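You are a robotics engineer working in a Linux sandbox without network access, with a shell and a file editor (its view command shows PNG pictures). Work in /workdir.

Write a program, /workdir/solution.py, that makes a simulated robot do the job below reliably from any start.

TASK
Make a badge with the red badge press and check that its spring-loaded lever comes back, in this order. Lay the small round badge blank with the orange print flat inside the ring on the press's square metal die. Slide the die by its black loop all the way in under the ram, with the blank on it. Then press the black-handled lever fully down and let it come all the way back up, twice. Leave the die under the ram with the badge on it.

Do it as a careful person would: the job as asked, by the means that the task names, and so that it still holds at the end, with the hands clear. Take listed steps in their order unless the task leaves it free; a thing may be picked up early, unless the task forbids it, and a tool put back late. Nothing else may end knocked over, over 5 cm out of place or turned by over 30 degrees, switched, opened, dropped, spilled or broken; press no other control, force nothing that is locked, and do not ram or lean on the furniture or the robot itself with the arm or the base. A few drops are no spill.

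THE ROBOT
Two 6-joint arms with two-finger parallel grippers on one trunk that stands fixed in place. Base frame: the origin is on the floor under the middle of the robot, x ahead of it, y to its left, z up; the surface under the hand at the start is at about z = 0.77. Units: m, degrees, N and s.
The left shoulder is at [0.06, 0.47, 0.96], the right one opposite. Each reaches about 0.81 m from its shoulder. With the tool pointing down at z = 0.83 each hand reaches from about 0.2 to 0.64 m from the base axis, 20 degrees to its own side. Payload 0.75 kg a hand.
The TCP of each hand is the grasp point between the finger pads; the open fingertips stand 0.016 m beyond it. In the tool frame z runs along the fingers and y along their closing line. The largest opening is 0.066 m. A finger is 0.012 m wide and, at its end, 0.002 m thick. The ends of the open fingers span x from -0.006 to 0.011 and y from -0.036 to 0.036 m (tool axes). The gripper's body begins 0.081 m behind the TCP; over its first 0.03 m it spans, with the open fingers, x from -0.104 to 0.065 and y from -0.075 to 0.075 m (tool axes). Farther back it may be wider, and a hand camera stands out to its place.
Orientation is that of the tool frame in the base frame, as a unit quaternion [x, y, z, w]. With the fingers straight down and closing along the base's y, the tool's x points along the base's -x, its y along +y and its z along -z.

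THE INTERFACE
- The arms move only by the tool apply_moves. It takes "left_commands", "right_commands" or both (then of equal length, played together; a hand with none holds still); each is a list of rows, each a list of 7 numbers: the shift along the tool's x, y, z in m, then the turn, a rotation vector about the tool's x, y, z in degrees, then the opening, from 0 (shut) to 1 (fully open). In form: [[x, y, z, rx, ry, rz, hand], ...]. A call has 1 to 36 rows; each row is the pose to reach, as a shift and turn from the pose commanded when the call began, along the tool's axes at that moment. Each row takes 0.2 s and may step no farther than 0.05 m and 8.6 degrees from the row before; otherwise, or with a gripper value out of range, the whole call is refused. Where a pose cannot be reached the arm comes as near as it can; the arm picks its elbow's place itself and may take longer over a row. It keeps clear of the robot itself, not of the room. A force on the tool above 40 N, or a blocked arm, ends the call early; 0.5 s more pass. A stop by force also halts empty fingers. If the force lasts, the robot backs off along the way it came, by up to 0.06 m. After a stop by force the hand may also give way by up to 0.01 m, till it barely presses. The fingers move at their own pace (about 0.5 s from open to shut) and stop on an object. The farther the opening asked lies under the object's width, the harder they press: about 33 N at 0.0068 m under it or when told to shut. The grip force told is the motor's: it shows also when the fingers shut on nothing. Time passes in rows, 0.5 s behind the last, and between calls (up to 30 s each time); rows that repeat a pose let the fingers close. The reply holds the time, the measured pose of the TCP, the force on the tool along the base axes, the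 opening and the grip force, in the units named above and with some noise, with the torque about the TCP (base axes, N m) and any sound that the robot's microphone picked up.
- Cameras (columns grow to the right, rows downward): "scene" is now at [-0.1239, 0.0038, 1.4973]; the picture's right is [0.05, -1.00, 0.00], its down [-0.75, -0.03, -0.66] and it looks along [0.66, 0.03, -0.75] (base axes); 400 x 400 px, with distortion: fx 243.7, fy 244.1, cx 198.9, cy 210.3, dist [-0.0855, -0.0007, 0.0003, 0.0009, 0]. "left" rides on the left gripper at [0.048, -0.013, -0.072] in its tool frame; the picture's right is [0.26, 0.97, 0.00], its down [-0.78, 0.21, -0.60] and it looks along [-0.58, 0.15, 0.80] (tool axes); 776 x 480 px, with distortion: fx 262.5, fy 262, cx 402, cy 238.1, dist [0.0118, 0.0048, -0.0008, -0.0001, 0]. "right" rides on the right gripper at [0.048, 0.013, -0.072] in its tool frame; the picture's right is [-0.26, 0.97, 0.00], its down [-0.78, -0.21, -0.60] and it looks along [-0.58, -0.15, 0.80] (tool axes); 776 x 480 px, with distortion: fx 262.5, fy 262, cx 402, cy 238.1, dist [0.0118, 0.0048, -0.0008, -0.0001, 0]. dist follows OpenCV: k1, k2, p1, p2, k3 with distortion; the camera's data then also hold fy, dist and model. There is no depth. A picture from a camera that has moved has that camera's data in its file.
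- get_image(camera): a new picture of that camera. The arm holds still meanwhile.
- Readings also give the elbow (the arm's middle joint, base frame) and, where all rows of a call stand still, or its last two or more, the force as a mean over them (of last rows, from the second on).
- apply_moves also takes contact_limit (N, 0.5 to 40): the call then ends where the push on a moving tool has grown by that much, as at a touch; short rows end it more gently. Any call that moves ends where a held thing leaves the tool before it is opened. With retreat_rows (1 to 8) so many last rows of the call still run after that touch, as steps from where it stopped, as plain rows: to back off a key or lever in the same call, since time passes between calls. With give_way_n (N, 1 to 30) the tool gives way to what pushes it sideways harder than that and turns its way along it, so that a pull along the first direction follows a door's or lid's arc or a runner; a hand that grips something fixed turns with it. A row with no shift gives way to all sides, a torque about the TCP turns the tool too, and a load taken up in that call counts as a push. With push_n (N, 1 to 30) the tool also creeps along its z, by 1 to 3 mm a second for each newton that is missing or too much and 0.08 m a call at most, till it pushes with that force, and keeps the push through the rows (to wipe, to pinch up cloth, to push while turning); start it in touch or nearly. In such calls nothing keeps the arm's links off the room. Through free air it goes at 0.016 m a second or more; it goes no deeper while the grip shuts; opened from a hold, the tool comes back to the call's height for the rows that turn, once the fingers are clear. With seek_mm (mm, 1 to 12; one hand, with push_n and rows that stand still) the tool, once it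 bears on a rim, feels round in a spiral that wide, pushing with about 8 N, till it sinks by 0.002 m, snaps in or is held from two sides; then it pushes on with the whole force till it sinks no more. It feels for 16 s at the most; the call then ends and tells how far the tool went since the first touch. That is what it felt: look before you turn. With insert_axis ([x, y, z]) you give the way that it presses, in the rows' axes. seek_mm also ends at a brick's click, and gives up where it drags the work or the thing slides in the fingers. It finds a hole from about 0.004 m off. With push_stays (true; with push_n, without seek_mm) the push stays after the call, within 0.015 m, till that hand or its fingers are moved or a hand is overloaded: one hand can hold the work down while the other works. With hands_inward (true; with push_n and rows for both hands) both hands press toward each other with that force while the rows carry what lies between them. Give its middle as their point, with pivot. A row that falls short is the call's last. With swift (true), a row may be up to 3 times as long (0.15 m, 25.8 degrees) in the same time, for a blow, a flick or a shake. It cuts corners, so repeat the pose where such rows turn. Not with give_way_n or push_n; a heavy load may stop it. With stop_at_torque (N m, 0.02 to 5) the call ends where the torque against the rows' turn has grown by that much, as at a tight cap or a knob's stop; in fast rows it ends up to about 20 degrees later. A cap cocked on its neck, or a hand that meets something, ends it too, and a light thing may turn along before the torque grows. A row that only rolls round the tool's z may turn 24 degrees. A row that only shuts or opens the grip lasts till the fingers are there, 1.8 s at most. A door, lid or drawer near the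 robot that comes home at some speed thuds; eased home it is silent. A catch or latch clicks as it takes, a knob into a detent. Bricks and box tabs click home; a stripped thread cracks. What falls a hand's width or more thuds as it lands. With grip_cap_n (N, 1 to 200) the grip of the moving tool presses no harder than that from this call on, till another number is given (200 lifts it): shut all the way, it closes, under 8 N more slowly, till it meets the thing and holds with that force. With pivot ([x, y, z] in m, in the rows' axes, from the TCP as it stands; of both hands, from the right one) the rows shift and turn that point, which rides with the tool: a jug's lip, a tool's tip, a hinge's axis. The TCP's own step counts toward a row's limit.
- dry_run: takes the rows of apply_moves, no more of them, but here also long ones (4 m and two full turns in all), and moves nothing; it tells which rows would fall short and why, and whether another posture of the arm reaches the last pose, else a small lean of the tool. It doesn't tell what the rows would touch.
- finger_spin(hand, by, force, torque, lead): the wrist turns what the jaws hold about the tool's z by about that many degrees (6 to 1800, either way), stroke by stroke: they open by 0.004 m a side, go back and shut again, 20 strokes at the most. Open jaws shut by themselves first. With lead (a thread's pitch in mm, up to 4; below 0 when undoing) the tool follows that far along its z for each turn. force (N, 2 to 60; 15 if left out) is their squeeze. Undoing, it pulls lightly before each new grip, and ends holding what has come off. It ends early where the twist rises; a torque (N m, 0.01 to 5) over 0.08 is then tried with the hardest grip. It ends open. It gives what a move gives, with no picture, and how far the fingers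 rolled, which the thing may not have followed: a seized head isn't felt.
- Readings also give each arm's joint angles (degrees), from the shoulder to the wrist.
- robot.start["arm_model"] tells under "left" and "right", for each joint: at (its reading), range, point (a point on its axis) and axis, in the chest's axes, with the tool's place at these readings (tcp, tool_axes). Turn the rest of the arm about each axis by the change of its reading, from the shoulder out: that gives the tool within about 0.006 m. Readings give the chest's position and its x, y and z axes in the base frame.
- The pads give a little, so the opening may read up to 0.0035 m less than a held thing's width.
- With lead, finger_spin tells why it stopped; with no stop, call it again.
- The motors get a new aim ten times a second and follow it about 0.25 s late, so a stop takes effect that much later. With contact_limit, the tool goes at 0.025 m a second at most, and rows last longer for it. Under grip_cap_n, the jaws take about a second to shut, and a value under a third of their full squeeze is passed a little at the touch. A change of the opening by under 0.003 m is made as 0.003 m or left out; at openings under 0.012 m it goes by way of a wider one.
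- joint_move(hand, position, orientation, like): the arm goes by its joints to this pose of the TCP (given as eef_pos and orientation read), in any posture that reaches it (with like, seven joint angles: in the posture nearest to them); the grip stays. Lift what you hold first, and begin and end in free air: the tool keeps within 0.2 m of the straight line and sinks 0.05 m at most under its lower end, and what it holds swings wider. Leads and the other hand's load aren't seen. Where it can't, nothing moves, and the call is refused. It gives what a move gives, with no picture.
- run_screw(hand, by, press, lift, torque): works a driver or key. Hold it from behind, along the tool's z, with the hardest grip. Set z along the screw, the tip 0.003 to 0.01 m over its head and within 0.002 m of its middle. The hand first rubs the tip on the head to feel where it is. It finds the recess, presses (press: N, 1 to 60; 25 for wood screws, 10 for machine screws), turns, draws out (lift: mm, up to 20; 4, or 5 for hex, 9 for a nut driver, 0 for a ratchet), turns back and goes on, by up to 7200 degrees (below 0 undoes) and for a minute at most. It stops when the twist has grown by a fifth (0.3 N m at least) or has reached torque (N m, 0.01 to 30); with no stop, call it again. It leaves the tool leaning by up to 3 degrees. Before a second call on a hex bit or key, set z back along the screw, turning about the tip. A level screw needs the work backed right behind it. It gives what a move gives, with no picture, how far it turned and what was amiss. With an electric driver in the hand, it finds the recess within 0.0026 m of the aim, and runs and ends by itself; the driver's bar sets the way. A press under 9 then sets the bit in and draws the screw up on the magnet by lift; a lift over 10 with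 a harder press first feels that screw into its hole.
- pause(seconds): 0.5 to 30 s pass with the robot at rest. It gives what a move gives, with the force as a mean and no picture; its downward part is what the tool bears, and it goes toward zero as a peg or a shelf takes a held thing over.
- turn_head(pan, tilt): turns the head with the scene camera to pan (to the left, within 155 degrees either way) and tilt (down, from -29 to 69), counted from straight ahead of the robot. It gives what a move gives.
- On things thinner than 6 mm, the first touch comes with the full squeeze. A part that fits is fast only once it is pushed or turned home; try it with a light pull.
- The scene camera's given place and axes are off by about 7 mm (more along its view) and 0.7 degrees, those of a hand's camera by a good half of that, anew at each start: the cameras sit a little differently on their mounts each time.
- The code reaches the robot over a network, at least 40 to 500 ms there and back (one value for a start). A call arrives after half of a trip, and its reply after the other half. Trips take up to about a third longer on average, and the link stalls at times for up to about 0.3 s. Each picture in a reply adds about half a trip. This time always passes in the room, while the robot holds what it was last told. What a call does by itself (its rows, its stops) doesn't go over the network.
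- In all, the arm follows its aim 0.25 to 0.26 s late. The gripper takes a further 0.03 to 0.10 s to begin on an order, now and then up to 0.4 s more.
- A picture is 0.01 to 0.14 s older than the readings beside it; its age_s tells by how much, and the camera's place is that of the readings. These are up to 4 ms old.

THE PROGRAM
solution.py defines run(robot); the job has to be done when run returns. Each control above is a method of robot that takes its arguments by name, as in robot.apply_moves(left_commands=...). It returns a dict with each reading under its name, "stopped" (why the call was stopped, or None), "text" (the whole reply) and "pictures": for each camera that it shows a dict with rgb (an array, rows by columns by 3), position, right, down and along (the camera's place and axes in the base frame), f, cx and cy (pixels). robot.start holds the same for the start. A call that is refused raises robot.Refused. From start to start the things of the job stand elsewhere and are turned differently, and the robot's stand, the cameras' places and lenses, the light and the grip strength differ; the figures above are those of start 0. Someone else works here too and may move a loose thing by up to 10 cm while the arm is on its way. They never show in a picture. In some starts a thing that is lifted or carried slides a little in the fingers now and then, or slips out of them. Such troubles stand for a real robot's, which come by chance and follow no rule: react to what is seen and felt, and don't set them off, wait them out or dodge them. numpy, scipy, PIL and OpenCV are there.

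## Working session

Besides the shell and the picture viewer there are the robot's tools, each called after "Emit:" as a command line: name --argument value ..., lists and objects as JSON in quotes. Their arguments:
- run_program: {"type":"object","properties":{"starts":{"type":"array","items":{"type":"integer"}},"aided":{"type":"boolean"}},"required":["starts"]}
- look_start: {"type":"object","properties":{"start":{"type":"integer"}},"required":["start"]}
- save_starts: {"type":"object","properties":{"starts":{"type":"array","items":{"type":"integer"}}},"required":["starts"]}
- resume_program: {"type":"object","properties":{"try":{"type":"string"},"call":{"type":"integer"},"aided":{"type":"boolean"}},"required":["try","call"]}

Start 0 reads:
time_s: 0.0
left_eef_pos: [0.3095, 0.1741, 1.1649]
left_orientation: [0.0, 1.0, 0.004, -0.003]
left_ft_force: [0.3, 0.1, -0.6]
left_wrist_torque: [-0.02, 0.0, 0.0]
left_finger_gap: 0.066
left_grasp_force: 0.1
left_joint angles: [49.9, 10.8, 0.0, 55.4, 0.0, 114.4, 49.8]
left_elbow: [0.1342, 0.3821, 1.2439]
right_eef_pos: [0.3006, -0.47, 1.1584]
right_orientation: [0.002, 1.0, 0.0, -0.004]
right_ft_force: [0.4, 0.2, 0.4]
right_wrist_torque: [0.04, 0.04, 0.04]
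right_finger_gap: 0.066
right_grasp_force: 0.0
right_joint angles: [0.0, -19.2, 0.0, 90.7, 0.0, 108.9, 0.1]
right_elbow: [0.018, -0.4699, 1.263]
chest position: [0.0, -0.0, 0.9602]
chest axes: [[1.0, 0.0, 0.0], [0.0, 1.0, 0.0], [0.0, 0.0, 1.0]]
head pan, tilt: [2.6, 49.0]
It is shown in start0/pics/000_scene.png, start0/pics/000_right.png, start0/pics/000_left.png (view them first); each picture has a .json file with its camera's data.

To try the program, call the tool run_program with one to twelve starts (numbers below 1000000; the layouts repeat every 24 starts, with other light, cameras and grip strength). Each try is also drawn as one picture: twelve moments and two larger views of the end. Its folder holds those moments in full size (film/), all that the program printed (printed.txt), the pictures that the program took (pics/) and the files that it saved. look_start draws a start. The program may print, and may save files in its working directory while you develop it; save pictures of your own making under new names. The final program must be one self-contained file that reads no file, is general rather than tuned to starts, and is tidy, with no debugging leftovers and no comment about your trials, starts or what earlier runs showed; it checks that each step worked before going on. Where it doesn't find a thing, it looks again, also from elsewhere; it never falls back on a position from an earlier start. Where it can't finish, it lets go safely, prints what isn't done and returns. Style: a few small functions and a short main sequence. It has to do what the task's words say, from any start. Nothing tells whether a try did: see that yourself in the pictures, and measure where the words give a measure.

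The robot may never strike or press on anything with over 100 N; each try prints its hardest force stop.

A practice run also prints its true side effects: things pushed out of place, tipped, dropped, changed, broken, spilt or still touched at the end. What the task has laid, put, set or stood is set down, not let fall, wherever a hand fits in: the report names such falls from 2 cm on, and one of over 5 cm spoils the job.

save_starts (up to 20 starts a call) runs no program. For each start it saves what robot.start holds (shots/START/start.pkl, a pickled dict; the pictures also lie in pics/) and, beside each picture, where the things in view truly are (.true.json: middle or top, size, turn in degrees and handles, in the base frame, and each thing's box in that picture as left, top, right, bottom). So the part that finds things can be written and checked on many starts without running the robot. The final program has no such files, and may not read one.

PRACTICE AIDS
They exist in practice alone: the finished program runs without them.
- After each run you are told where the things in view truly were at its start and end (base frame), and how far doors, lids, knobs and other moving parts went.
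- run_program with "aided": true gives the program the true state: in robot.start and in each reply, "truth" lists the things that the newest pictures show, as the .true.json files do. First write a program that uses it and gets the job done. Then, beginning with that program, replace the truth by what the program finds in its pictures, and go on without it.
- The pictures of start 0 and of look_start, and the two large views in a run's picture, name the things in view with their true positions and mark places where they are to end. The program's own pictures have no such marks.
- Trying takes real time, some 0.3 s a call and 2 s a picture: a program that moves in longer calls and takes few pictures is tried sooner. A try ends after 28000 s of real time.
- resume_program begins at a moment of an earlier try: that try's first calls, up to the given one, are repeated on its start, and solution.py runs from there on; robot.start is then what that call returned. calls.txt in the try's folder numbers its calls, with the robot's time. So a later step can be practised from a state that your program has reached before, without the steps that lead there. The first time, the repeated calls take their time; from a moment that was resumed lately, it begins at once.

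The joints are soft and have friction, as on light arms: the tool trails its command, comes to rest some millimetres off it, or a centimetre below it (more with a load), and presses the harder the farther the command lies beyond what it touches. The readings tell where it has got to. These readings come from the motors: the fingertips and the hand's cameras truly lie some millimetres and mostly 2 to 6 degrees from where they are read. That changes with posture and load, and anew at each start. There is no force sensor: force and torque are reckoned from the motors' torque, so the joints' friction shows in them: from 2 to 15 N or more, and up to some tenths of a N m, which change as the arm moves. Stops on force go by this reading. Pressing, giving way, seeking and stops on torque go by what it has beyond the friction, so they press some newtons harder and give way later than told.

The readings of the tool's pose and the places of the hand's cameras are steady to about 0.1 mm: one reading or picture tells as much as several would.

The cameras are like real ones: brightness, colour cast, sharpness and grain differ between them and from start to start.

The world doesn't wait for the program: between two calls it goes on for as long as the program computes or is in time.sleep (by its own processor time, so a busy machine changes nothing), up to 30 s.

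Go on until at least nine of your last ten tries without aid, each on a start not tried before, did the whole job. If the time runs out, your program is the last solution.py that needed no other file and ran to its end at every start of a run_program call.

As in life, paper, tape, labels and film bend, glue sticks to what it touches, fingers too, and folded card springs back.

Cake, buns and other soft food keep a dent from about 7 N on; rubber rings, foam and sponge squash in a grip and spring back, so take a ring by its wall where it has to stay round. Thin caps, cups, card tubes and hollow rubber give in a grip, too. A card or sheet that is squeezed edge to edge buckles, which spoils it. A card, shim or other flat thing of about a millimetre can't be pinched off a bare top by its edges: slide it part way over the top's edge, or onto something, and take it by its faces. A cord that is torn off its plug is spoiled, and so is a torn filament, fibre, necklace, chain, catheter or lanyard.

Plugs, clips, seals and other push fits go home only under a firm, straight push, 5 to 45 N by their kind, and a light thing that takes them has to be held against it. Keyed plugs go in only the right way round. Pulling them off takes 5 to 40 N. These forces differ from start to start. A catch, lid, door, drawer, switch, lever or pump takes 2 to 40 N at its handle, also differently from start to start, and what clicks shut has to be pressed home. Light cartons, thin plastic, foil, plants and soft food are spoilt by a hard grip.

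```bash
cd /workdir; ls -laR . | head -50; for f in start0/pics/*.json; do echo $f; cat $f; echo; done; nproc; free -g; python3 -c "import numpy, scipy, cv2; print(numpy.__version__, scipy.__version__, cv2.__version__)"; pip list 2>/dev/null
```

```text
.:
total 16
drwxr-xr-x  4 agent agent 4096 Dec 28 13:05 .
drwxr-xr-x 22 root  root  4096 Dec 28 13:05 ..
drwxr-xr-x  2 agent agent 4096 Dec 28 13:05 pics
drwxr-xr-x  3 agent agent 4096 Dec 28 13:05 start0

./pics:
total 8
drwxr-xr-x 2 agent agent 4096 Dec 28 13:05 .
drwxr-xr-x 4 agent agent 4096 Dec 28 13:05 ..

./start0:
total 12
drwxr-xr-x 3 agent agent 4096 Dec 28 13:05 .
drwxr-xr-x 4 agent agent 4096 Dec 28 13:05 ..
drwxr-xr-x 2 agent agent 4096 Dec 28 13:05 pics

./start0/pics:
total 1112
drwxr-xr-x 2 agent agent   4096 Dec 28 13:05 .
drwxr-xr-x 3 agent agent   4096 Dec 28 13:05 ..
-rw-r--r-- 1 agent agent    274 Jan  1  1970 000_left.json
-rw-r--r-- 1 agent agent 427495 Jan  1  1970 000_left.png
-rw-r--r-- 1 agent agent    280 Jan  1  1970 000_right.json
-rw-r--r-- 1 agent agent 439522 Jan  1  1970 000_right.png
-rw-r--r-- 1 agent agent    277 Jan  1  1970 000_scene.json
-rw-r--r-- 1 agent agent 244227 Jan  1  1970 000_scene.png
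start0/pics/000_left.json
{"position": [0.2617, 0.1614, 1.2375], "right": [-0.256, 0.9666, 0.009], "down": [0.7786, 0.2006, 0.5945], "along": [0.5728, 0.1592, -0.804], "f": 262.5, "cx": 402.0, "cy": 238.1, "fy": 262.0, "dist": [0.0118, 0.0048, -0.0008, -0.0001, 0], "model": "radial", "age_s": 0.109}
start0/pics/000_right.json
{"position": [0.2522, -0.4578, 1.2308], "right": [0.2593, 0.9658, -0.0021], "down": [0.7782, -0.2077, 0.5927], "along": [0.5719, -0.1552, -0.8055], "f": 262.5, "cx": 402.0, "cy": 238.1, "fy": 262.0, "dist": [0.0118, 0.0048, -0.0008, -0.0001, 0], "model": "radial", "age_s": 0.115}
start0/pics/000_scene.json
{"position": [-0.1239, 0.0038, 1.4973], "right": [0.0455, -0.999, 0.0], "down": [-0.7542, -0.0343, -0.6558], "along": [0.6551, 0.0298, -0.7549], "f": 243.7, "cx": 198.9, "cy": 210.3, "fy": 244.1, "dist": [-0.0855, -0.0007, 0.0003, 0.0009, 0], "model": "radial", "age_s": 0.109}
2
               total        used        free      shared  buff/cache   available
Mem:               3           0           3           0           0           3
Swap:              0           0           0
2.3.5 1.16.1 4.12.0
```

View /workdir/start0/pics/000_scene.png

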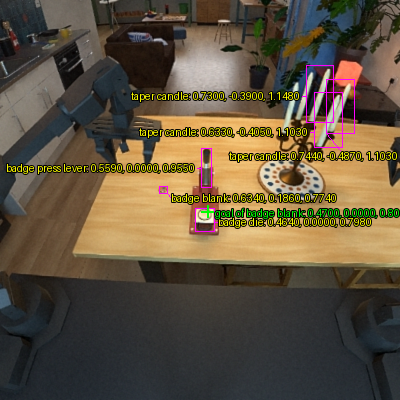

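View /workdir/start0/pics/000_right.png

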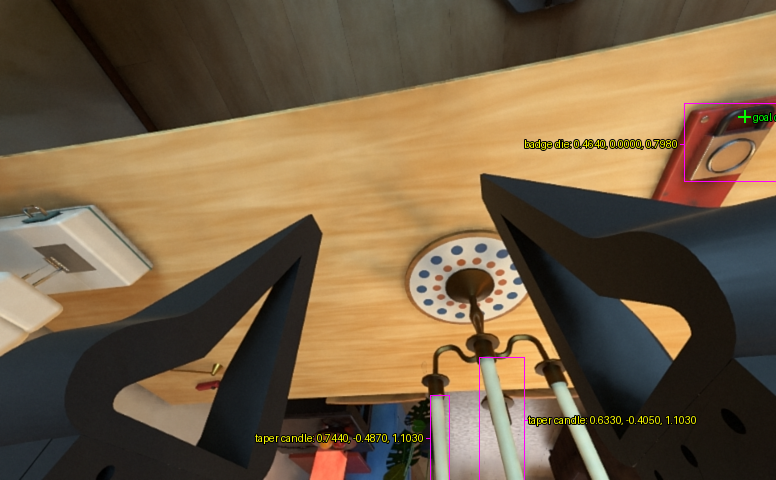

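View /workdir/start0/pics/000_left.png

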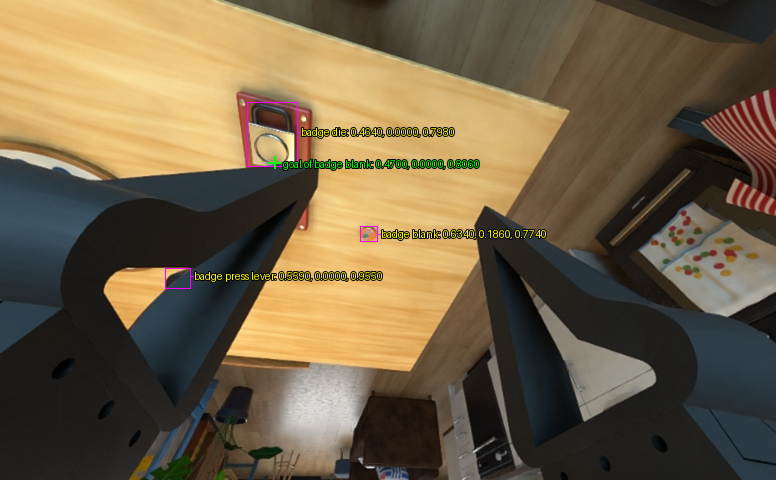

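Emit:
save_starts --starts '[0,1,2,3,4,5,6,7,8,9,10,11]'

```text
shots/0: start.pkl, pics/000_scene.true.json, pics/000_right.true.json, pics/000_left.true.json
shots/1: start.pkl, pics/000_scene.true.json, pics/000_right.true.json, pics/000_left.true.json
shots/2: start.pkl, pics/000_scene.true.json, pics/000_right.true.json, pics/000_left.true.json
shots/3: start.pkl, pics/000_scene.true.json, pics/000_right.true.json, pics/000_left.true.json
shots/4: start.pkl, pics/000_scene.true.json, pics/000_right.true.json, pics/000_left.true.json
shots/5: start.pkl, pics/000_scene.true.json, pics/000_right.true.json, pics/000_left.true.json
shots/6: start.pkl, pics/000_scene.true.json, pics/000_right.true.json, pics/000_left.true.json
shots/7: start.pkl, pics/000_scene.true.json, pics/000_right.true.json, pics/000_left.true.json
shots/8: start.pkl, pics/000_scene.true.json, pics/000_right.true.json, pics/000_left.true.json
shots/9: start.pkl, pics/000_scene.true.json, pics/000_right.true.json, pics/000_left.true.json
shots/10: start.pkl, pics/000_scene.true.json, pics/000_right.true.json, pics/000_left.true.json
shots/11: start.pkl, pics/000_scene.true.json, pics/000_right.true.json, pics/000_left.true.json
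```

```bash
cd /workdir; ls -R shots | head -40; cat shots/0/pics/*.true.json
```

```text
shots:
0
1
10
11
2
3
4
5
6
7
8
9

shots/0:
pics
start.pkl

shots/0/pics:
000_left.json
000_left.png
000_left.true.json
000_right.json
000_right.png
000_right.true.json
000_scene.json
000_scene.png
000_scene.true.json

shots/1:
pics
start.pkl

shots/1/pics:
000_left.json
000_left.png
000_left.true.json
000_right.json
000_right.png
000_right.true.json
{"time_s": 0.0, "things": [{"name": "badge blank", "centre": [0.634, 0.186, 0.774], "size": [0.038, 0.038, 0.007], "yaw": -56.0, "tilt": 0, "foot_top_z": [0.77, 0.777], "box": [360, 226, 377, 241]}, {"name": "badge die", "top": [0.47, 0.0, 0.806], "size": [0.044, 0.044], "yaw": -90.0}, {"name": "badge die", "centre": [0.464, 0.0, 0.798], "handles": [[0.407, 0.0, 0.798]], "moves": "slides", "axis": [1.0, 0.0, 0.0], "now": 0.0, "shut_open": [0.0, 0.095], "box": [247, 102, 297, 166]}, {"name": "badge press lever", "centre": [0.559, 0.0, 0.955], "handles": [[0.527, 0.0, 1.031]], "moves": "turns", "axis": [0.0, -1.0, 0.0], "pivot": [0.625, 0.0, 0.88], "now": -0.0, "shut_open": [0.0, 60.0], "box": [165, 268, 190, 288]}, {"name": "taper candle", "centre": [0.633, -0.405, 1.103], "size": [0.021, 0.021, 0.205], "yaw": 90.0, "tilt": 0, "foot_top_z": [1.001, 1.206]}, {"name": "taper candle", "centre": [0.73, -0.39, 1.148], "size": [0.021, 0.021, 0.205], "yaw": 90.0, "tilt": 0, "foot_top_z": [1.046, 1.251]}, {"name": "taper candle", "centre": [0.744, -0.487, 1.103], "size": [0.021, 0.021, 0.205], "yaw": 90.0, "tilt": 0, "foot_top_z": [1.001, 1.206]}]}{"time_s": 0.0, "things": [{"name": "badge blank", "centre": [0.634, 0.186, 0.774], "size": [0.038, 0.038, 0.007], "yaw": -56.0, "tilt": 0, "foot_top_z": [0.77, 0.777]}, {"name": "badge die", "top": [0.47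, 0.0, 0.806], "size": [0.044, 0.044], "yaw": -90.0}, {"name": "badge die", "centre": [0.464, 0.0, 0.798], "handles": [[0.407, 0.0, 0.798]], "moves": "slides", "axis": [1.0, 0.0, 0.0], "now": 0.0, "shut_open": [0.0, 0.095], "box": [684, 103, 776, 181]}, {"name": "badge press lever", "centre": [0.559, 0.0, 0.955], "handles": [[0.527, 0.0, 1.031]], "moves": "turns", "axis": [0.0, -1.0, 0.0], "pivot": [0.625, 0.0, 0.88], "now": -0.0, "shut_open": [0.0, 60.0]}, {"name": "taper candle", "centre": [0.633, -0.405, 1.103], "size": [0.021, 0.021, 0.205], "yaw": 90.0, "tilt": 0, "foot_top_z": [1.001, 1.206], "box": [479, 357, 524, 482]}, {"name": "taper candle", "centre": [0.73, -0.39, 1.148], "size": [0.021, 0.021, 0.205], "yaw": 90.0, "tilt": 0, "foot_top_z": [1.046, 1.251]}, {"name": "taper candle", "centre": [0.744, -0.487, 1.103], "size": [0.021, 0.021, 0.205], "yaw": 90.0, "tilt": 0, "foot_top_z": [1.001, 1.206], "box": [430, 395, 449, 481]}]}{"time_s": 0.0, "things": [{"name": "badge blank", "centre": [0.634, 0.186, 0.774], "size": [0.038, 0.038, 0.007], "yaw": -56.0, "tilt": 0, "foot_top_z": [0.77, 0.777], "box": [159, 186, 167, 193]}, {"name": "badge die", "top": [0.47, 0.0, 0.806], "size": [0.044, 0.044], "yaw": -90.0}, {"name": "badge die", "centre": [0.464, 0.0, 0.798], "handles": [[0.407, 0.0, 0.798]], "moves": "slides", "axis": [1.0, 0.0, 0.0], "now": 0.0, "shut_open": [0.0, 0.095], "box": [195, 208, 214, 231]}, {"name": "badge press lever", "centre": [0.559, 0.0, 0.955], "handles": [[0.527, 0.0, 1.031]], "moves": "turns", "axis": [0.0, -1.0, 0.0], "pivot": [0.625, 0.0, 0.88], "now": -0.0, "shut_open": [0.0, 60.0], "box": [201, 148, 211, 187]}, {"name": "taper candle", "centre": [0.633, -0.405, 1.103], "size": [0.021, 0.021, 0.205], "yaw": 90.0, "tilt": 0, "foot_top_z":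 [1.001, 1.206], "box": [314, 92, 342, 147]}, {"name": "taper candle", "centre": [0.73, -0.39, 1.148], "size": [0.021, 0.021, 0.205], "yaw": 90.0, "tilt": 0, "foot_top_z": [1.046, 1.251], "box": [306, 65, 333, 122]}, {"name": "taper candle", "centre": [0.744, -0.487, 1.103], "size": [0.021, 0.021, 0.205], "yaw": 90.0, "tilt": 0, "foot_top_z": [1.001, 1.206], "box": [326, 79, 354, 133]}]}
```

Emit:
save_starts --starts '[12,13,14,15,16,17,18,19,20,21,22,23]'

```text
shots/12: start.pkl, pics/000_scene.true.json, pics/000_right.true.json, pics/000_left.true.json
shots/13: start.pkl, pics/000_scene.true.json, pics/000_right.true.json, pics/000_left.true.json
shots/14: start.pkl, pics/000_scene.true.json, pics/000_right.true.json, pics/000_left.true.json
shots/15: start.pkl, pics/000_scene.true.json, pics/000_right.true.json, pics/000_left.true.json
shots/16: start.pkl, pics/000_scene.true.json, pics/000_right.true.json, pics/000_left.true.json
shots/17: start.pkl, pics/000_scene.true.json, pics/000_right.true.json, pics/000_left.true.json
shots/18: start.pkl, pics/000_scene.true.json, pics/000_right.true.json, pics/000_left.true.json
shots/19: start.pkl, pics/000_scene.true.json, pics/000_right.true.json, pics/000_left.true.json
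shots/20: start.pkl, pics/000_scene.true.json, pics/000_right.true.json, pics/000_left.true.json
shots/21: start.pkl, pics/000_scene.true.json, pics/000_right.true.json, pics/000_left.true.json
shots/22: start.pkl, pics/000_scene.true.json, pics/000_right.true.json, pics/000_left.true.json
shots/23: start.pkl, pics/000_scene.true.json, pics/000_right.true.json, pics/000_left.true.json
```

```bash
cd /workdir; python3 -c "
import pickle
d=pickle.load(open('shots/0/start.pkl','rb'))
for k,v in d.items():
    if k=='pictures':
        for c,p in v.items(): print(c,{a:(b if a!='rgb' else b.shape) for a,b in p.items()})
    else: print(k, repr(v))
"
```

```text
stopped None
text 'time_s: 0.0\nleft_eef_pos: [0.3095, 0.1741, 1.1649]\nleft_orientation: [0.0, 1.0, 0.004, -0.003]\nleft_ft_force: [0.3, 0.1, -0.6]\nleft_wrist_torque: [-0.02, 0.0, 0.0]\nleft_finger_gap: 0.066\nleft_grasp_force: 0.1\nleft_joint angles: [49.9, 10.8, 0.0, 55.4, 0.0, 114.4, 49.8]\nleft_elbow: [0.1342, 0.3821, 1.2439]\nright_eef_pos: [0.3006, -0.47, 1.1584]\nright_orientation: [0.002, 1.0, 0.0, -0.004]\nright_ft_force: [0.4, 0.2, 0.4]\nright_wrist_torque: [0.04, 0.04, 0.04]\nright_finger_gap: 0.066\nright_grasp_force: 0.0\nright_joint angles: [0.0, -19.2, 0.0, 90.7, 0.0, 108.9, 0.1]\nright_elbow: [0.018, -0.4699, 1.263]\nchest position: [0.0, -0.0, 0.9602]\nchest axes: [[1.0, 0.0, 0.0], [0.0, 1.0, 0.0], [0.0, 0.0, 1.0]]\nhead pan, tilt: [2.6, 49.0]'
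time_s 0.0
left_eef_pos [0.3095, 0.1741, 1.1649]
left_orientation [0.0, 1.0, 0.004, -0.003]
left_ft_force [0.3, 0.1, -0.6]
left_wrist_torque [-0.02, 0.0, 0.0]
left_finger_gap 0.066
left_grasp_force 0.1
left_joint angles [49.9, 10.8, 0.0, 55.4, 0.0, 114.4, 49.8]
left_elbow [0.1342, 0.3821, 1.2439]
right_eef_pos [0.3006, -0.47, 1.1584]
right_orientation [0.002, 1.0, 0.0, -0.004]
right_ft_force [0.4, 0.2, 0.4]
right_wrist_torque [0.04, 0.04, 0.04]
right_finger_gap 0.066
right_grasp_force 0.0
right_joint angles [0.0, -19.2, 0.0, 90.7, 0.0, 108.9, 0.1]
right_elbow [0.018, -0.4699, 1.263]
chest position [0.0, -0.0, 0.9602]
chest axes [[1.0, 0.0, 0.0], [0.0, 1.0, 0.0], [0.0, 0.0, 1.0]]
head pan, tilt [2.6, 49.0]
scene {'position': array([-0.1239,  0.0038,  1.4973]), 'right': array([ 0.0455, -0.999 ,  0.    ]), 'down': array([-0.7542, -0.0343, -0.6558]), 'along': array([ 0.6551,  0.0298, -0.7549]), 'f': 243.7, 'cx': 198.9, 'cy': 210.3, 'fy': 244.1, 'dist': array([-0.0855, -0.0007,  0.0003,  0.0009,  0.    ]), 'model': 'radial', 'age_s': 0.109, 'rgb': (400, 400, 3)}
right {'position': array([ 0.2522, -0.4578,  1.2308]), 'right': array([ 0.2593,  0.9658, -0.0021]), 'down': array([ 0.7782, -0.2077,  0.5927]), 'along': array([ 0.5719, -0.1552, -0.8055]), 'f': 262.5, 'cx': 402.0, 'cy': 238.1, 'fy': 262.0, 'dist': array([ 0.0118,  0.0048, -0.0008, -0.0001,  0.    ]), 'model': 'radial', 'age_s': 0.115, 'rgb': (480, 776, 3)}
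left {'position': array([0.2617, 0.1614, 1.2375]), 'right': array([-0.256 ,  0.9666,  0.009 ]), 'down': array([0.7786, 0.2006, 0.5945]), 'along': array([ 0.5728,  0.1592, -0.804 ]), 'f': 262.5, 'cx': 402.0, 'cy': 238.1, 'fy': 262.0, 'dist': array([ 0.0118,  0.0048, -0.0008, -0.0001,  0.    ]), 'model': 'radial', 'age_s': 0.109, 'rgb': (480, 776, 3)}
arm_model {'left': {'at': [49.88, 10.8, 0.0, 55.39, -0.02, 114.44, 49.83], 'range': [[-175.0, 175.0], [-104.0, 70.0], [0.0, 0.0], [2.0, 178.0], [-175.0, 175.0], [-105.0, 126.0], [-175.0, 175.0]], 'point': [[0.06, 0.47, -0.048], [0.06, 0.47, 0.0], [0.06, 0.47, 0.0], [0.1339, 0.3823, 0.2835], [0.2518, 0.2424, 0.3643], [0.3108, 0.1724, 0.4047], [0.3101, 0.1733, 0.2999]], 'axis': [[0.0, 0.0, -1.0], [0.7647, 0.6444, 0.0], [0.0, 0.0, 0.0], [0.7647, 0.6444, 0.0], [-0.5896, 0.6996, -0.4037], [0.7646, 0.6445, 0.0002], [0.0069, -0.0085, 0.9999]], 'slides': [False, False, False, False, False, False, False], 'tcp': [0.3095, 0.1741, 0.2049], 'tool_axes': [[-1.0, 0.0, 0.0061], [0.0, 1.0, 0.0085], [-0.0061, 0.0085, -0.9999]]}, 'right': {'at': [0.0, -19.2, 0.0, 90.72, 0.0, 108.9, 0.13], 'range': [[-175.0, 175.0], [-104.0, 70.0], [0.0, 0.0], [2.0, 178.0], [-175.0, 175.0], [-105.0, 126.0], [-175.0, 175.0]], 'point': [[0.06, -0.47, -0.0481], [0.06, -0.47, 0.0], [0.06, -0.47, 0.0], [0.0176, -0.47, 0.3029], [0.2073, -0.47, 0.3663], [0.3021, -0.47, 0.398], [0.3013, -0.47, 0.2933]], 'axis': [[0.0, 0.0, 1.0], [0.0001, 1.0, 0.0], [0.0, 0.0, 0.0], [0.0001, 1.0, 0.0], [0.9484, -0.0001, 0.317], [0.0001, 1.0, 0.0], [-0.0073, 0.0, -1.0]], 'slides': [False, False, False, False, False, False, False], 'tcp': [0.3007, -0.47, 0.1983], 'tool_axes': [[-1.0, 0.0032, 0.0065], [0.0032, 1.0, 0.0], [-0.0065, 0.0, -1.0]]}}
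```

```bash
cd /workdir; cat > summ.py <<'E'
import json,pickle,numpy as np,cv2
ims=[]
for s in range(24):
    d=pickle.load(open(f'shots/{s}/start.pkl','rb'))
    t=json.load(open(f'shots/{s}/pics/000_scene.true.json'))['things']
    print('---',s,'L',d['left_eef_pos'],'R',d['right_eef_pos'],'chest',d['chest position'],d['head pan, tilt'], d['pictures']['scene']['position'])
    for x in t:
        if x['name'].startswith('badge'):
            print('   ',{k:v for k,v in x.items() if k not in('moves','box')})
    print('    others:',[(x['name'],x.get('centre')) for x in t if not x['name'].startswith('badge')])
    im=d['pictures']['scene']['rgb'][:,:,::-1].copy()
    cv2.putText(im,str(s),(5,390),0,0.8,(0,255,255),2)
    ims.append(im)
for k in range(2):
    cv2.imwrite(f'm{k}.png',np.vstack([np.hstack(ims[k*12+r*4:k*12+r*4+4]) for r in range(3)]))
E
python3 summ.py
```

```text
--- 0 L [0.3095, 0.1741, 1.1649] R [0.3006, -0.47, 1.1584] chest [0.0, -0.0, 0.9602] [2.6, 49.0] [-0.1239  0.0038  1.4973]
    {'name': 'badge blank', 'centre': [0.634, 0.186, 0.774], 'size': [0.038, 0.038, 0.007], 'yaw': -56.0, 'tilt': 0, 'foot_top_z': [0.77, 0.777]}
    {'name': 'badge die', 'top': [0.47, 0.0, 0.806], 'size': [0.044, 0.044], 'yaw': -90.0}
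    {'name': 'badge die', 'centre': [0.464, 0.0, 0.798], 'handles': [[0.407, 0.0, 0.798]], 'axis': [1.0, 0.0, 0.0], 'now': 0.0, 'shut_open': [0.0, 0.095]}
    {'name': 'badge press lever', 'centre': [0.559, 0.0, 0.955], 'handles': [[0.527, 0.0, 1.031]], 'axis': [0.0, -1.0, 0.0], 'pivot': [0.625, 0.0, 0.88], 'now': -0.0, 'shut_open': [0.0, 60.0]}
    others: [('taper candle', [0.633, -0.405, 1.103]), ('taper candle', [0.73, -0.39, 1.148]), ('taper candle', [0.744, -0.487, 1.103])]
--- 1 L [0.2898, 0.2044, 1.1656] R [0.3009, -0.4697, 1.158] chest [-0.0001, 0.0001, 0.96] [-1.9, 46.3] [-0.1211 -0.0028  1.5013]
    {'name': 'badge blank', 'centre': [0.589, 0.192, 0.774], 'size': [0.038, 0.038, 0.007], 'yaw': -153.0, 'tilt': 0, 'foot_top_z': [0.77, 0.777]}
    {'name': 'badge die', 'top': [0.47, 0.05, 0.806], 'size': [0.044, 0.044], 'yaw': -90.0}
    {'name': 'badge die', 'centre': [0.464, 0.05, 0.798], 'handles': [[0.407, 0.05, 0.798]], 'axis': [1.0, 0.0, 0.0], 'now': 0.0, 'shut_open': [0.0, 0.095]}
    {'name': 'badge press lever', 'centre': [0.559, 0.05, 0.955], 'handles': [[0.527, 0.05, 1.031]], 'axis': [0.0, -1.0, 0.0], 'pivot': [0.625, 0.05, 0.88], 'now': -0.0, 'shut_open': [0.0, 60.0]}
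    others: [('taper candle', [0.633, -0.355, 1.103]), ('taper candle', [0.73, -0.34, 1.148]), ('taper candle', [0.744, -0.437, 1.103])]
--- 2 L [0.2629, 0.1237, 1.1651] R [0.3004, -0.47, 1.1581] chest [-0.0001, 0.0, 0.9599] [-14.2, 43.6] [-0.1181 -0.0225  1.5021]
    {'name': 'badge blank', 'centre': [0.518, 0.092, 0.774], 'size': [0.038, 0.038, 0.007], 'yaw': 12.0, 'tilt': 0, 'foot_top_z': [0.77, 0.777]}
    {'name': 'badge die', 'top': [0.47, 0.0, 0.806], 'size': [0.044, 0.044], 'yaw': -90.0}
    {'name': 'badge die', 'centre': [0.464, 0.0, 0.798], 'handles': [[0.407, 0.0, 0.798]], 'axis': [1.0, 0.0, 0.0], 'now': 0.0, 'shut_open': [0.0, 0.095]}
    {'name': 'badge press lever', 'centre': [0.559, 0.0, 0.955], 'handles': [[0.527, 0.0, 1.031]], 'axis': [0.0, -1.0, 0.0], 'pivot': [0.625, 0.0, 0.88], 'now': -0.0, 'shut_open': [0.0, 60.0]}
    others: [('taper candle', [0.633, -0.405, 1.103]), ('taper candle', [0.73, -0.39, 1.148]), ('taper candle', [0.744, -0.487, 1.103])]
--- 3 L [0.2563, 0.1364, 1.1651] R [0.2709, -0.1034, 1.1645] chest [0.0, -0.0, 0.96] [10.0, 51.6] [-0.1277  0.0139  1.4935]
    {'name': 'badge blank', 'centre': [0.594, 0.197, 0.774], 'size': [0.038, 0.038, 0.007], 'yaw': -30.0, 'tilt': 0, 'foot_top_z': [0.77, 0.777]}
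    {'name': 'badge die', 'top': [0.47, 0.0, 0.806], 'size': [0.044, 0.044], 'yaw': -90.0}
    {'name': 'badge die', 'centre': [0.464, 0.0, 0.798], 'handles': [[0.407, 0.0, 0.798]], 'axis': [1.0, 0.0, 0.0], 'now': 0.0, 'shut_open': [0.0, 0.095]}
    {'name': 'badge press lever', 'centre': [0.559, 0.0, 0.955], 'handles': [[0.527, 0.0, 1.031]], 'axis': [0.0, -1.0, 0.0], 'pivot': [0.625, 0.0, 0.88], 'now': -0.0, 'shut_open': [0.0, 60.0]}
    others: []
--- 4 L [0.2928, 0.1995, 1.1652] R [0.2744, -0.0954, 1.1649] chest [0.0001, 0.0, 0.9599] [8.2, 38.8] [-0.1158  0.0131  1.513 ]
    {'name': 'badge blank', 'centre': [0.585, 0.172, 0.774], 'size': [0.038, 0.038, 0.007], 'yaw': 147.0, 'tilt': 0, 'foot_top_z': [0.77, 0.777]}
    {'name': 'badge die', 'top': [0.47, 0.05, 0.806], 'size': [0.044, 0.044], 'yaw': -90.0}
    {'name': 'badge die', 'centre': [0.464, 0.05, 0.798], 'handles': [[0.407, 0.05, 0.798]], 'axis': [1.0, 0.0, 0.0], 'now': 0.0, 'shut_open': [0.0, 0.095]}
    {'name': 'badge press lever', 'centre': [0.559, 0.05, 0.955], 'handles': [[0.527, 0.05, 1.031]], 'axis': [0.0, -1.0, 0.0], 'pivot': [0.625, 0.05, 0.88], 'now': -0.0, 'shut_open': [0.0, 60.0]}
    others: []
--- 5 L [0.2858, 0.2102, 1.1658] R [0.3006, -0.4703, 1.1583] chest [0.0001, -0.0002, 0.96] [5.7, 36.2] [-0.1134  0.0093  1.5173]
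    {'name': 'badge blank', 'centre': [0.581, 0.231, 0.774], 'size': [0.038, 0.038, 0.007], 'yaw': 12.0, 'tilt': 0, 'foot_top_z': [0.77, 0.777]}
    {'name': 'badge die', 'top': [0.47, 0.05, 0.806], 'size': [0.044, 0.044], 'yaw': -90.0}
    {'name': 'badge die', 'centre': [0.464, 0.05, 0.798], 'handles': [[0.407, 0.05, 0.798]], 'axis': [1.0, 0.0, 0.0], 'now': 0.0, 'shut_open': [0.0, 0.095]}
    {'name': 'badge press lever', 'centre': [0.559, 0.05, 0.955], 'handles': [[0.527, 0.05, 1.031]], 'axis': [0.0, -1.0, 0.0], 'pivot': [0.625, 0.05, 0.88], 'now': -0.0, 'shut_open': [0.0, 60.0]}
    others: [('taper candle', [0.633, -0.355, 1.103]), ('taper candle', [0.73, -0.34, 1.148])]
--- 6 L [0.2627, 0.1241, 1.165] R [0.3007, -0.4705, 1.1585] chest [-0.0001, -0.0, 0.9599] [-4.4, 42.0] [-0.1175 -0.0068  1.5079]
    {'name': 'badge blank', 'centre': [0.604, 0.241, 0.774], 'size': [0.038, 0.038, 0.007], 'yaw': 3.0, 'tilt': 0, 'foot_top_z': [0.77, 0.777]}
    {'name': 'badge die', 'top': [0.52, 0.0, 0.806], 'size': [0.044, 0.044], 'yaw': -90.0}
    {'name': 'badge die', 'centre': [0.514, 0.0, 0.798], 'handles': [[0.457, 0.0, 0.798]], 'axis': [1.0, 0.0, 0.0], 'now': 0.0, 'shut_open': [0.0, 0.095]}
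    {'name': 'badge press lever', 'centre': [0.609, 0.0, 0.955], 'handles': [[0.577, 0.0, 1.031]], 'axis': [0.0, -1.0, 0.0], 'pivot': [0.675, 0.0, 0.88], 'now': -0.0, 'shut_open': [0.0, 60.0]}
    others: [('taper candle', [0.683, -0.405, 1.103])]
--- 7 L [0.275, 0.0933, 1.165] R [0.259, -0.1311, 1.1647] chest [0.0001, -0.0001, 0.96] [-8.9, 45.6] [-0.1215 -0.0135  1.5023]
    {'name': 'badge blank', 'centre': [0.615, 0.105, 0.774], 'size': [0.038, 0.038, 0.007], 'yaw': 77.0, 'tilt': 0, 'foot_top_z': [0.77, 0.777]}
    {'name': 'badge die', 'top': [0.52, -0.05, 0.806], 'size': [0.044, 0.044], 'yaw': -90.0}
    {'name': 'badge die', 'centre': [0.514, -0.05, 0.798], 'handles': [[0.457, -0.05, 0.798]], 'axis': [1.0, 0.0, 0.0], 'now': 0.0, 'shut_open': [0.0, 0.095]}
    {'name': 'badge press lever', 'centre': [0.609, -0.05, 0.955], 'handles': [[0.577, -0.05, 1.031]], 'axis': [0.0, -1.0, 0.0], 'pivot': [0.675, -0.05, 0.88], 'now': -0.0, 'shut_open': [0.0, 60.0]}
    others: []
--- 8 L [0.3021, 0.1858, 1.1649] R [0.2748, -0.0947, 1.1641] chest [0.0001, 0.0001, 0.9599] [-7.0, 37.2] [-0.1144 -0.0114  1.5155]
    {'name': 'badge blank', 'centre': [0.501, 0.136, 0.774], 'size': [0.038, 0.038, 0.007], 'yaw': -107.0, 'tilt': 0, 'foot_top_z': [0.77, 0.777]}
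    {'name': 'badge die', 'top': [0.47, 0.0, 0.806], 'size': [0.044, 0.044], 'yaw': -90.0}
    {'name': 'badge die', 'centre': [0.464, 0.0, 0.798], 'handles': [[0.407, 0.0, 0.798]], 'axis': [1.0, 0.0, 0.0], 'now': 0.0, 'shut_open': [0.0, 0.095]}
    {'name': 'badge press lever', 'centre': [0.559, 0.0, 0.955], 'handles': [[0.527, 0.0, 1.031]], 'axis': [0.0, -1.0, 0.0], 'pivot': [0.625, 0.0, 0.88], 'now': -0.0, 'shut_open': [0.0, 60.0]}
    others: []
--- 9 L [0.2797, 0.2172, 1.166] R [0.3006, -0.4705, 1.1579] chest [0.0001, 0.0, 0.96] [19.9, 43.3] [-0.1237  0.0302  1.5059]
    {'name': 'badge blank', 'centre': [0.537, 0.283, 0.774], 'size': [0.038, 0.038, 0.007], 'yaw': 167.0, 'tilt': 0, 'foot_top_z': [0.77, 0.777]}
    {'name': 'badge die', 'top': [0.47, 0.05, 0.806], 'size': [0.044, 0.044], 'yaw': -90.0}
    {'name': 'badge die', 'centre': [0.464, 0.05, 0.798], 'handles': [[0.407, 0.05, 0.798]], 'axis': [1.0, 0.0, 0.0], 'now': 0.0, 'shut_open': [0.0, 0.095]}
    {'name': 'badge press lever', 'centre': [0.559, 0.05, 0.955], 'handles': [[0.527, 0.05, 1.031]], 'axis': [0.0, -1.0, 0.0], 'pivot': [0.625, 0.05, 0.88], 'now': -0.0, 'shut_open': [0.0, 60.0]}
    others: [('taper candle', [0.633, -0.355, 1.103]), ('taper candle', [0.73, -0.34, 1.148]), ('taper candle', [0.744, -0.437, 1.103])]
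--- 10 L [0.2567, 0.1359, 1.1646] R [0.2698, -0.1064, 1.1641] chest [-0.0, 0.0001, 0.96] [18.0, 47.7] [-0.1266  0.0261  1.4992]
    {'name': 'badge blank', 'centre': [0.492, 0.187, 0.774], 'size': [0.038, 0.038, 0.007], 'yaw': 35.0, 'tilt': 0, 'foot_top_z': [0.77, 0.777]}
    {'name': 'badge die', 'top': [0.47, 0.0, 0.806], 'size': [0.044, 0.044], 'yaw': -90.0}
    {'name': 'badge die', 'centre': [0.464, 0.0, 0.798], 'handles': [[0.407, 0.0, 0.798]], 'axis': [1.0, 0.0, 0.0], 'now': 0.0, 'shut_open': [0.0, 0.095]}
    {'name': 'badge press lever', 'centre': [0.559, 0.0, 0.955], 'handles': [[0.527, 0.0, 1.031]], 'axis': [0.0, -1.0, 0.0], 'pivot': [0.625, 0.0, 0.88], 'now': -0.0, 'shut_open': [0.0, 60.0]}
    others: []
--- 11 L [0.2593, 0.1296, 1.1652] R [0.276, -0.0901, 1.1648] chest [-0.0, 0.0, 0.9601] [16.4, 42.2] [-0.1212  0.0253  1.5075]
    {'name': 'badge blank', 'centre': [0.657, 0.237, 0.774], 'size': [0.038, 0.038, 0.007], 'yaw': -123.0, 'tilt': 0, 'foot_top_z': [0.77, 0.777]}
    {'name': 'badge die', 'top': [0.52, 0.0, 0.806], 'size': [0.044, 0.044], 'yaw': -90.0}
    {'name': 'badge die', 'centre': [0.514, 0.0, 0.798], 'handles': [[0.457, 0.0, 0.798]], 'axis': [1.0, 0.0, 0.0], 'now': 0.0, 'shut_open': [0.0, 0.095]}
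    {'name': 'badge press lever', 'centre': [0.609, 0.0, 0.955], 'handles': [[0.577, 0.0, 1.031]], 'axis': [0.0, -1.0, 0.0], 'pivot': [0.675, 0.0, 0.88], 'now': -0.0, 'shut_open': [0.0, 60.0]}
    others: []
--- 12 L [0.2688, 0.1096, 1.1647] R [0.3007, -0.47, 1.1584] chest [0.0002, 0.0001, 0.96] [1.5, 35.6] [-0.1126  0.0025  1.5182]
    {'name': 'badge blank', 'centre': [0.566, 0.191, 0.774], 'size': [0.038, 0.038, 0.007], 'yaw': -28.0, 'tilt': 0, 'foot_top_z': [0.77, 0.777]}
    {'name': 'badge die', 'top': [0.47, 0.0, 0.806], 'size': [0.044, 0.044], 'yaw': -90.0}
    {'name': 'badge die', 'centre': [0.464, 0.0, 0.798], 'handles': [[0.407, 0.0, 0.798]], 'axis': [1.0, 0.0, 0.0], 'now': 0.0, 'shut_open': [0.0, 0.095]}
    {'name': 'badge press lever', 'centre': [0.559, 0.0, 0.955], 'handles': [[0.527, 0.0, 1.031]], 'axis': [0.0, -1.0, 0.0], 'pivot': [0.625, 0.0, 0.88], 'now': -0.0, 'shut_open': [0.0, 60.0]}
    others: [('taper candle', [0.633, -0.405, 1.103]), ('taper candle', [0.73, -0.39, 1.148]), ('taper candle', [0.744, -0.487, 1.103])]
--- 13 L [0.3072, 0.1778, 1.1653] R [0.3005, -0.4702, 1.1582] chest [-0.0001, 0.0001, 0.9601] [14.8, 37.8] [-0.1172  0.0238  1.5147]
    {'name': 'badge blank', 'centre': [0.544, 0.244, 0.774], 'size': [0.038, 0.038, 0.007], 'yaw': 122.0, 'tilt': 0, 'foot_top_z': [0.77, 0.777]}
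    {'name': 'badge die', 'top': [0.47, 0.05, 0.806], 'size': [0.044, 0.044], 'yaw': -90.0}
    {'name': 'badge die', 'centre': [0.464, 0.05, 0.798], 'handles': [[0.407, 0.05, 0.798]], 'axis': [1.0, 0.0, 0.0], 'now': 0.0, 'shut_open': [0.0, 0.095]}
    {'name': 'badge press lever', 'centre': [0.559, 0.05, 0.955], 'handles': [[0.527, 0.05, 1.031]], 'axis': [0.0, -1.0, 0.0], 'pivot': [0.625, 0.05, 0.88], 'now': -0.0, 'shut_open': [0.0, 60.0]}
    others: [('taper candle', [0.633, -0.355, 1.103]), ('taper candle', [0.73, -0.34, 1.148])]
--- 14 L [0.296, 0.195, 1.1654] R [0.2742, -0.0952, 1.1644] chest [0.0, 0.0001, 0.9601] [-7.5, 43.5] [-0.1193 -0.0115  1.5055]
    {'name': 'badge blank', 'centre': [0.541, 0.24, 0.774], 'size': [0.038, 0.038, 0.007], 'yaw': -112.0, 'tilt': 0, 'foot_top_z': [0.77, 0.777]}
    {'name': 'badge die', 'top': [0.47, 0.0, 0.806], 'size': [0.044, 0.044], 'yaw': -90.0}
    {'name': 'badge die', 'centre': [0.464, 0.0, 0.798], 'handles': [[0.407, 0.0, 0.798]], 'axis': [1.0, 0.0, 0.0], 'now': 0.0, 'shut_open': [0.0, 0.095]}
    {'name': 'badge press lever', 'centre': [0.559, 0.0, 0.955], 'handles': [[0.527, 0.0, 1.031]], 'axis': [0.0, -1.0, 0.0], 'pivot': [0.625, 0.0, 0.88], 'now': -0.0, 'shut_open': [0.0, 60.0]}
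    others: []
--- 15 L [0.2589, 0.1313, 1.1649] R [0.3005, -0.4698, 1.1577] chest [0.0001, -0.0, 0.9601] [3.4, 46.1] [-0.121   0.005   1.5016]
    {'name': 'badge blank', 'centre': [0.539, 0.269, 0.774], 'size': [0.038, 0.038, 0.007], 'yaw': -34.0, 'tilt': 0, 'foot_top_z': [0.77, 0.777]}
    {'name': 'badge die', 'top': [0.47, 0.0, 0.806], 'size': [0.044, 0.044], 'yaw': -90.0}
    {'name': 'badge die', 'centre': [0.464, 0.0, 0.798], 'handles': [[0.407, 0.0, 0.798]], 'axis': [1.0, 0.0, 0.0], 'now': 0.0, 'shut_open': [0.0, 0.095]}
    {'name': 'badge press lever', 'centre': [0.559, 0.0, 0.955], 'handles': [[0.527, 0.0, 1.031]], 'axis': [0.0, -1.0, 0.0], 'pivot': [0.625, 0.0, 0.88], 'now': -0.0, 'shut_open': [0.0, 60.0]}
    others: [('taper candle', [0.633, -0.405, 1.103]), ('taper candle', [0.73, -0.39, 1.148]), ('taper candle', [0.744, -0.487, 1.103])]
--- 16 L [0.3063, 0.1789, 1.1651] R [0.2749, -0.0939, 1.1645] chest [0.0002, -0.0, 0.9601] [10.6, 46.9] [-0.1231  0.0157  1.5004]
    {'name': 'badge blank', 'centre': [0.578, 0.092, 0.774], 'size': [0.038, 0.038, 0.007], 'yaw': 72.0, 'tilt': 0, 'foot_top_z': [0.77, 0.777]}
    {'name': 'badge die', 'top': [0.47, 0.0, 0.806], 'size': [0.044, 0.044], 'yaw': -90.0}
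    {'name': 'badge die', 'centre': [0.464, 0.0, 0.798], 'handles': [[0.407, 0.0, 0.798]], 'axis': [1.0, 0.0, 0.0], 'now': 0.0, 'shut_open': [0.0, 0.095]}
    {'name': 'badge press lever', 'centre': [0.559, 0.0, 0.955], 'handles': [[0.527, 0.0, 1.031]], 'axis': [0.0, -1.0, 0.0], 'pivot': [0.625, 0.0, 0.88], 'now': -0.0, 'shut_open': [0.0, 60.0]}
    others: []
--- 17 L [0.3038, 0.1829, 1.1648] R [0.3004, -0.47, 1.1581] chest [-0.0001, -0.0, 0.9598] [0.6, 44.0] [-1.1910e-01  1.0000e-03  1.5048e+00]
    {'name': 'badge blank', 'centre': [0.527, 0.265, 0.774], 'size': [0.038, 0.038, 0.007], 'yaw': -77.0, 'tilt': 0, 'foot_top_z': [0.77, 0.777]}
    {'name': 'badge die', 'top': [0.47, 0.0, 0.806], 'size': [0.044, 0.044], 'yaw': -90.0}
    {'name': 'badge die', 'centre': [0.464, 0.0, 0.798], 'handles': [[0.407, 0.0, 0.798]], 'axis': [1.0, 0.0, 0.0], 'now': 0.0, 'shut_open': [0.0, 0.095]}
    {'name': 'badge press lever', 'centre': [0.559, 0.0, 0.955], 'handles': [[0.527, 0.0, 1.031]], 'axis': [0.0, -1.0, 0.0], 'pivot': [0.625, 0.0, 0.88], 'now': -0.0, 'shut_open': [0.0, 60.0]}
    others: [('taper candle', [0.633, -0.405, 1.103]), ('taper candle', [0.73, -0.39, 1.148]), ('taper candle', [0.744, -0.487, 1.103])]
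--- 18 L [0.3093, 0.1735, 1.1646] R [0.3003, -0.4702, 1.1585] chest [-0.0001, -0.0001, 0.9601] [1.8, 35.2] [-0.1125  0.003   1.5189]
    {'name': 'badge blank', 'centre': [0.548, 0.227, 0.774], 'size': [0.038, 0.038, 0.007], 'yaw': -175.0, 'tilt': 0, 'foot_top_z': [0.77, 0.777]}
    {'name': 'badge die', 'top': [0.47, 0.0, 0.806], 'size': [0.044, 0.044], 'yaw': -90.0}
    {'name': 'badge die', 'centre': [0.464, 0.0, 0.798], 'handles': [[0.407, 0.0, 0.798]], 'axis': [1.0, 0.0, 0.0], 'now': 0.0, 'shut_open': [0.0, 0.095]}
    {'name': 'badge press lever', 'centre': [0.559, 0.0, 0.955], 'handles': [[0.527, 0.0, 1.031]], 'axis': [0.0, -1.0, 0.0], 'pivot': [0.625, 0.0, 0.88], 'now': -0.0, 'shut_open': [0.0, 60.0]}
    others: [('taper candle', [0.633, -0.405, 1.103]), ('taper candle', [0.73, -0.39, 1.148]), ('taper candle', [0.744, -0.487, 1.103])]
--- 19 L [0.2558, 0.1367, 1.1643] R [0.3002, -0.4698, 1.1586] chest [0.0, -0.0, 0.96] [12.9, 50.9] [-0.1277  0.0183  1.4946]
    {'name': 'badge blank', 'centre': [0.66, 0.167, 0.774], 'size': [0.038, 0.038, 0.007], 'yaw': 114.0, 'tilt': 0, 'foot_top_z': [0.77, 0.777]}
    {'name': 'badge die', 'top': [0.52, 0.0, 0.806], 'size': [0.044, 0.044], 'yaw': -90.0}
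    {'name': 'badge die', 'centre': [0.514, 0.0, 0.798], 'handles': [[0.457, 0.0, 0.798]], 'axis': [1.0, 0.0, 0.0], 'now': 0.0, 'shut_open': [0.0, 0.095]}
    {'name': 'badge press lever', 'centre': [0.609, 0.0, 0.955], 'handles': [[0.577, 0.0, 1.031]], 'axis': [0.0, -1.0, 0.0], 'pivot': [0.675, 0.0, 0.88], 'now': -0.0, 'shut_open': [0.0, 60.0]}
    others: [('taper candle', [0.683, -0.405, 1.103])]
--- 20 L [0.2893, 0.2046, 1.165] R [0.3006, -0.4697, 1.1587] chest [0.0, -0.0, 0.96] [15.5, 37.0] [-0.117   0.025   1.5158]
    {'name': 'badge blank', 'centre': [0.613, 0.238, 0.774], 'size': [0.038, 0.038, 0.007], 'yaw': 55.0, 'tilt': 0, 'foot_top_z': [0.77, 0.777]}
    {'name': 'badge die', 'top': [0.47, 0.05, 0.806], 'size': [0.044, 0.044], 'yaw': -90.0}
    {'name': 'badge die', 'centre': [0.464, 0.05, 0.798], 'handles': [[0.407, 0.05, 0.798]], 'axis': [1.0, 0.0, 0.0], 'now': 0.0, 'shut_open': [0.0, 0.095]}
    {'name': 'badge press lever', 'centre': [0.559, 0.05, 0.955], 'handles': [[0.527, 0.05, 1.031]], 'axis': [0.0, -1.0, 0.0], 'pivot': [0.625, 0.05, 0.88], 'now': -0.0, 'shut_open': [0.0, 60.0]}
    others: [('taper candle', [0.633, -0.355, 1.103])]
--- 21 L [0.2664, 0.1163, 1.1648] R [0.301, -0.47, 1.1581] chest [0.0, -0.0001, 0.96] [17.0, 42.1] [-0.1213  0.0263  1.5078]
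    {'name': 'badge blank', 'centre': [0.553, 0.185, 0.774], 'size': [0.038, 0.038, 0.007], 'yaw': 176.0, 'tilt': 0, 'foot_top_z': [0.77, 0.777]}
    {'name': 'badge die', 'top': [0.47, 0.0, 0.806], 'size': [0.044, 0.044], 'yaw': -90.0}
    {'name': 'badge die', 'centre': [0.464, 0.0, 0.798], 'handles': [[0.407, 0.0, 0.798]], 'axis': [1.0, 0.0, 0.0], 'now': 0.0, 'shut_open': [0.0, 0.095]}
    {'name': 'badge press lever', 'centre': [0.559, 0.0, 0.955], 'handles': [[0.527, 0.0, 1.031]], 'axis': [0.0, -1.0, 0.0], 'pivot': [0.625, 0.0, 0.88], 'now': -0.0, 'shut_open': [0.0, 60.0]}
    others: [('taper candle', [0.633, -0.405, 1.103]), ('taper candle', [0.73, -0.39, 1.148]), ('taper candle', [0.744, -0.487, 1.103])]
--- 22 L [0.3032, 0.1836, 1.1652] R [0.3003, -0.4704, 1.1583] chest [0.0001, -0.0, 0.9601] [15.2, 43.5] [-0.1217  0.0231  1.5055]
    {'name': 'badge blank', 'centre': [0.666, 0.209, 0.774], 'size': [0.038, 0.038, 0.007], 'yaw': -75.0, 'tilt': 0, 'foot_top_z': [0.77, 0.777]}
    {'name': 'badge die', 'top': [0.52, 0.0, 0.806], 'size': [0.044, 0.044], 'yaw': -90.0}
    {'name': 'badge die', 'centre': [0.514, 0.0, 0.798], 'handles': [[0.457, 0.0, 0.798]], 'axis': [1.0, 0.0, 0.0], 'now': 0.0, 'shut_open': [0.0, 0.095]}
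    {'name': 'badge press lever', 'centre': [0.609, 0.0, 0.955], 'handles': [[0.577, 0.0, 1.031]], 'axis': [0.0, -1.0, 0.0], 'pivot': [0.675, 0.0, 0.88], 'now': -0.0, 'shut_open': [0.0, 60.0]}
    others: [('taper candle', [0.683, -0.405, 1.103])]
--- 23 L [0.3078, 0.1766, 1.1649] R [0.3004, -0.4706, 1.1582] chest [0.0002, -0.0, 0.96] [12.2, 34.2] [-0.1139  0.0201  1.5205]
    {'name': 'badge blank', 'centre': [0.537, 0.242, 0.774], 'size': [0.038, 0.038, 0.007], 'yaw': 1.0, 'tilt': 0, 'foot_top_z': [0.77, 0.777]}
    {'name': 'badge die', 'top': [0.47, 0.05, 0.806], 'size': [0.044, 0.044], 'yaw': -90.0}
    {'name': 'badge die', 'centre': [0.464, 0.05, 0.798], 'handles': [[0.407, 0.05, 0.798]], 'axis': [1.0, 0.0, 0.0], 'now': 0.0, 'shut_open': [0.0, 0.095]}
    {'name': 'badge press lever', 'centre': [0.559, 0.05, 0.955], 'handles': [[0.527, 0.05, 1.031]], 'axis': [0.0, -1.0, 0.0], 'pivot': [0.625, 0.05, 0.88], 'now': -0.0, 'shut_open': [0.0, 60.0]}
    others: [('taper candle', [0.633, -0.355, 1.103]), ('taper candle', [0.73, -0.34, 1.148])]
```

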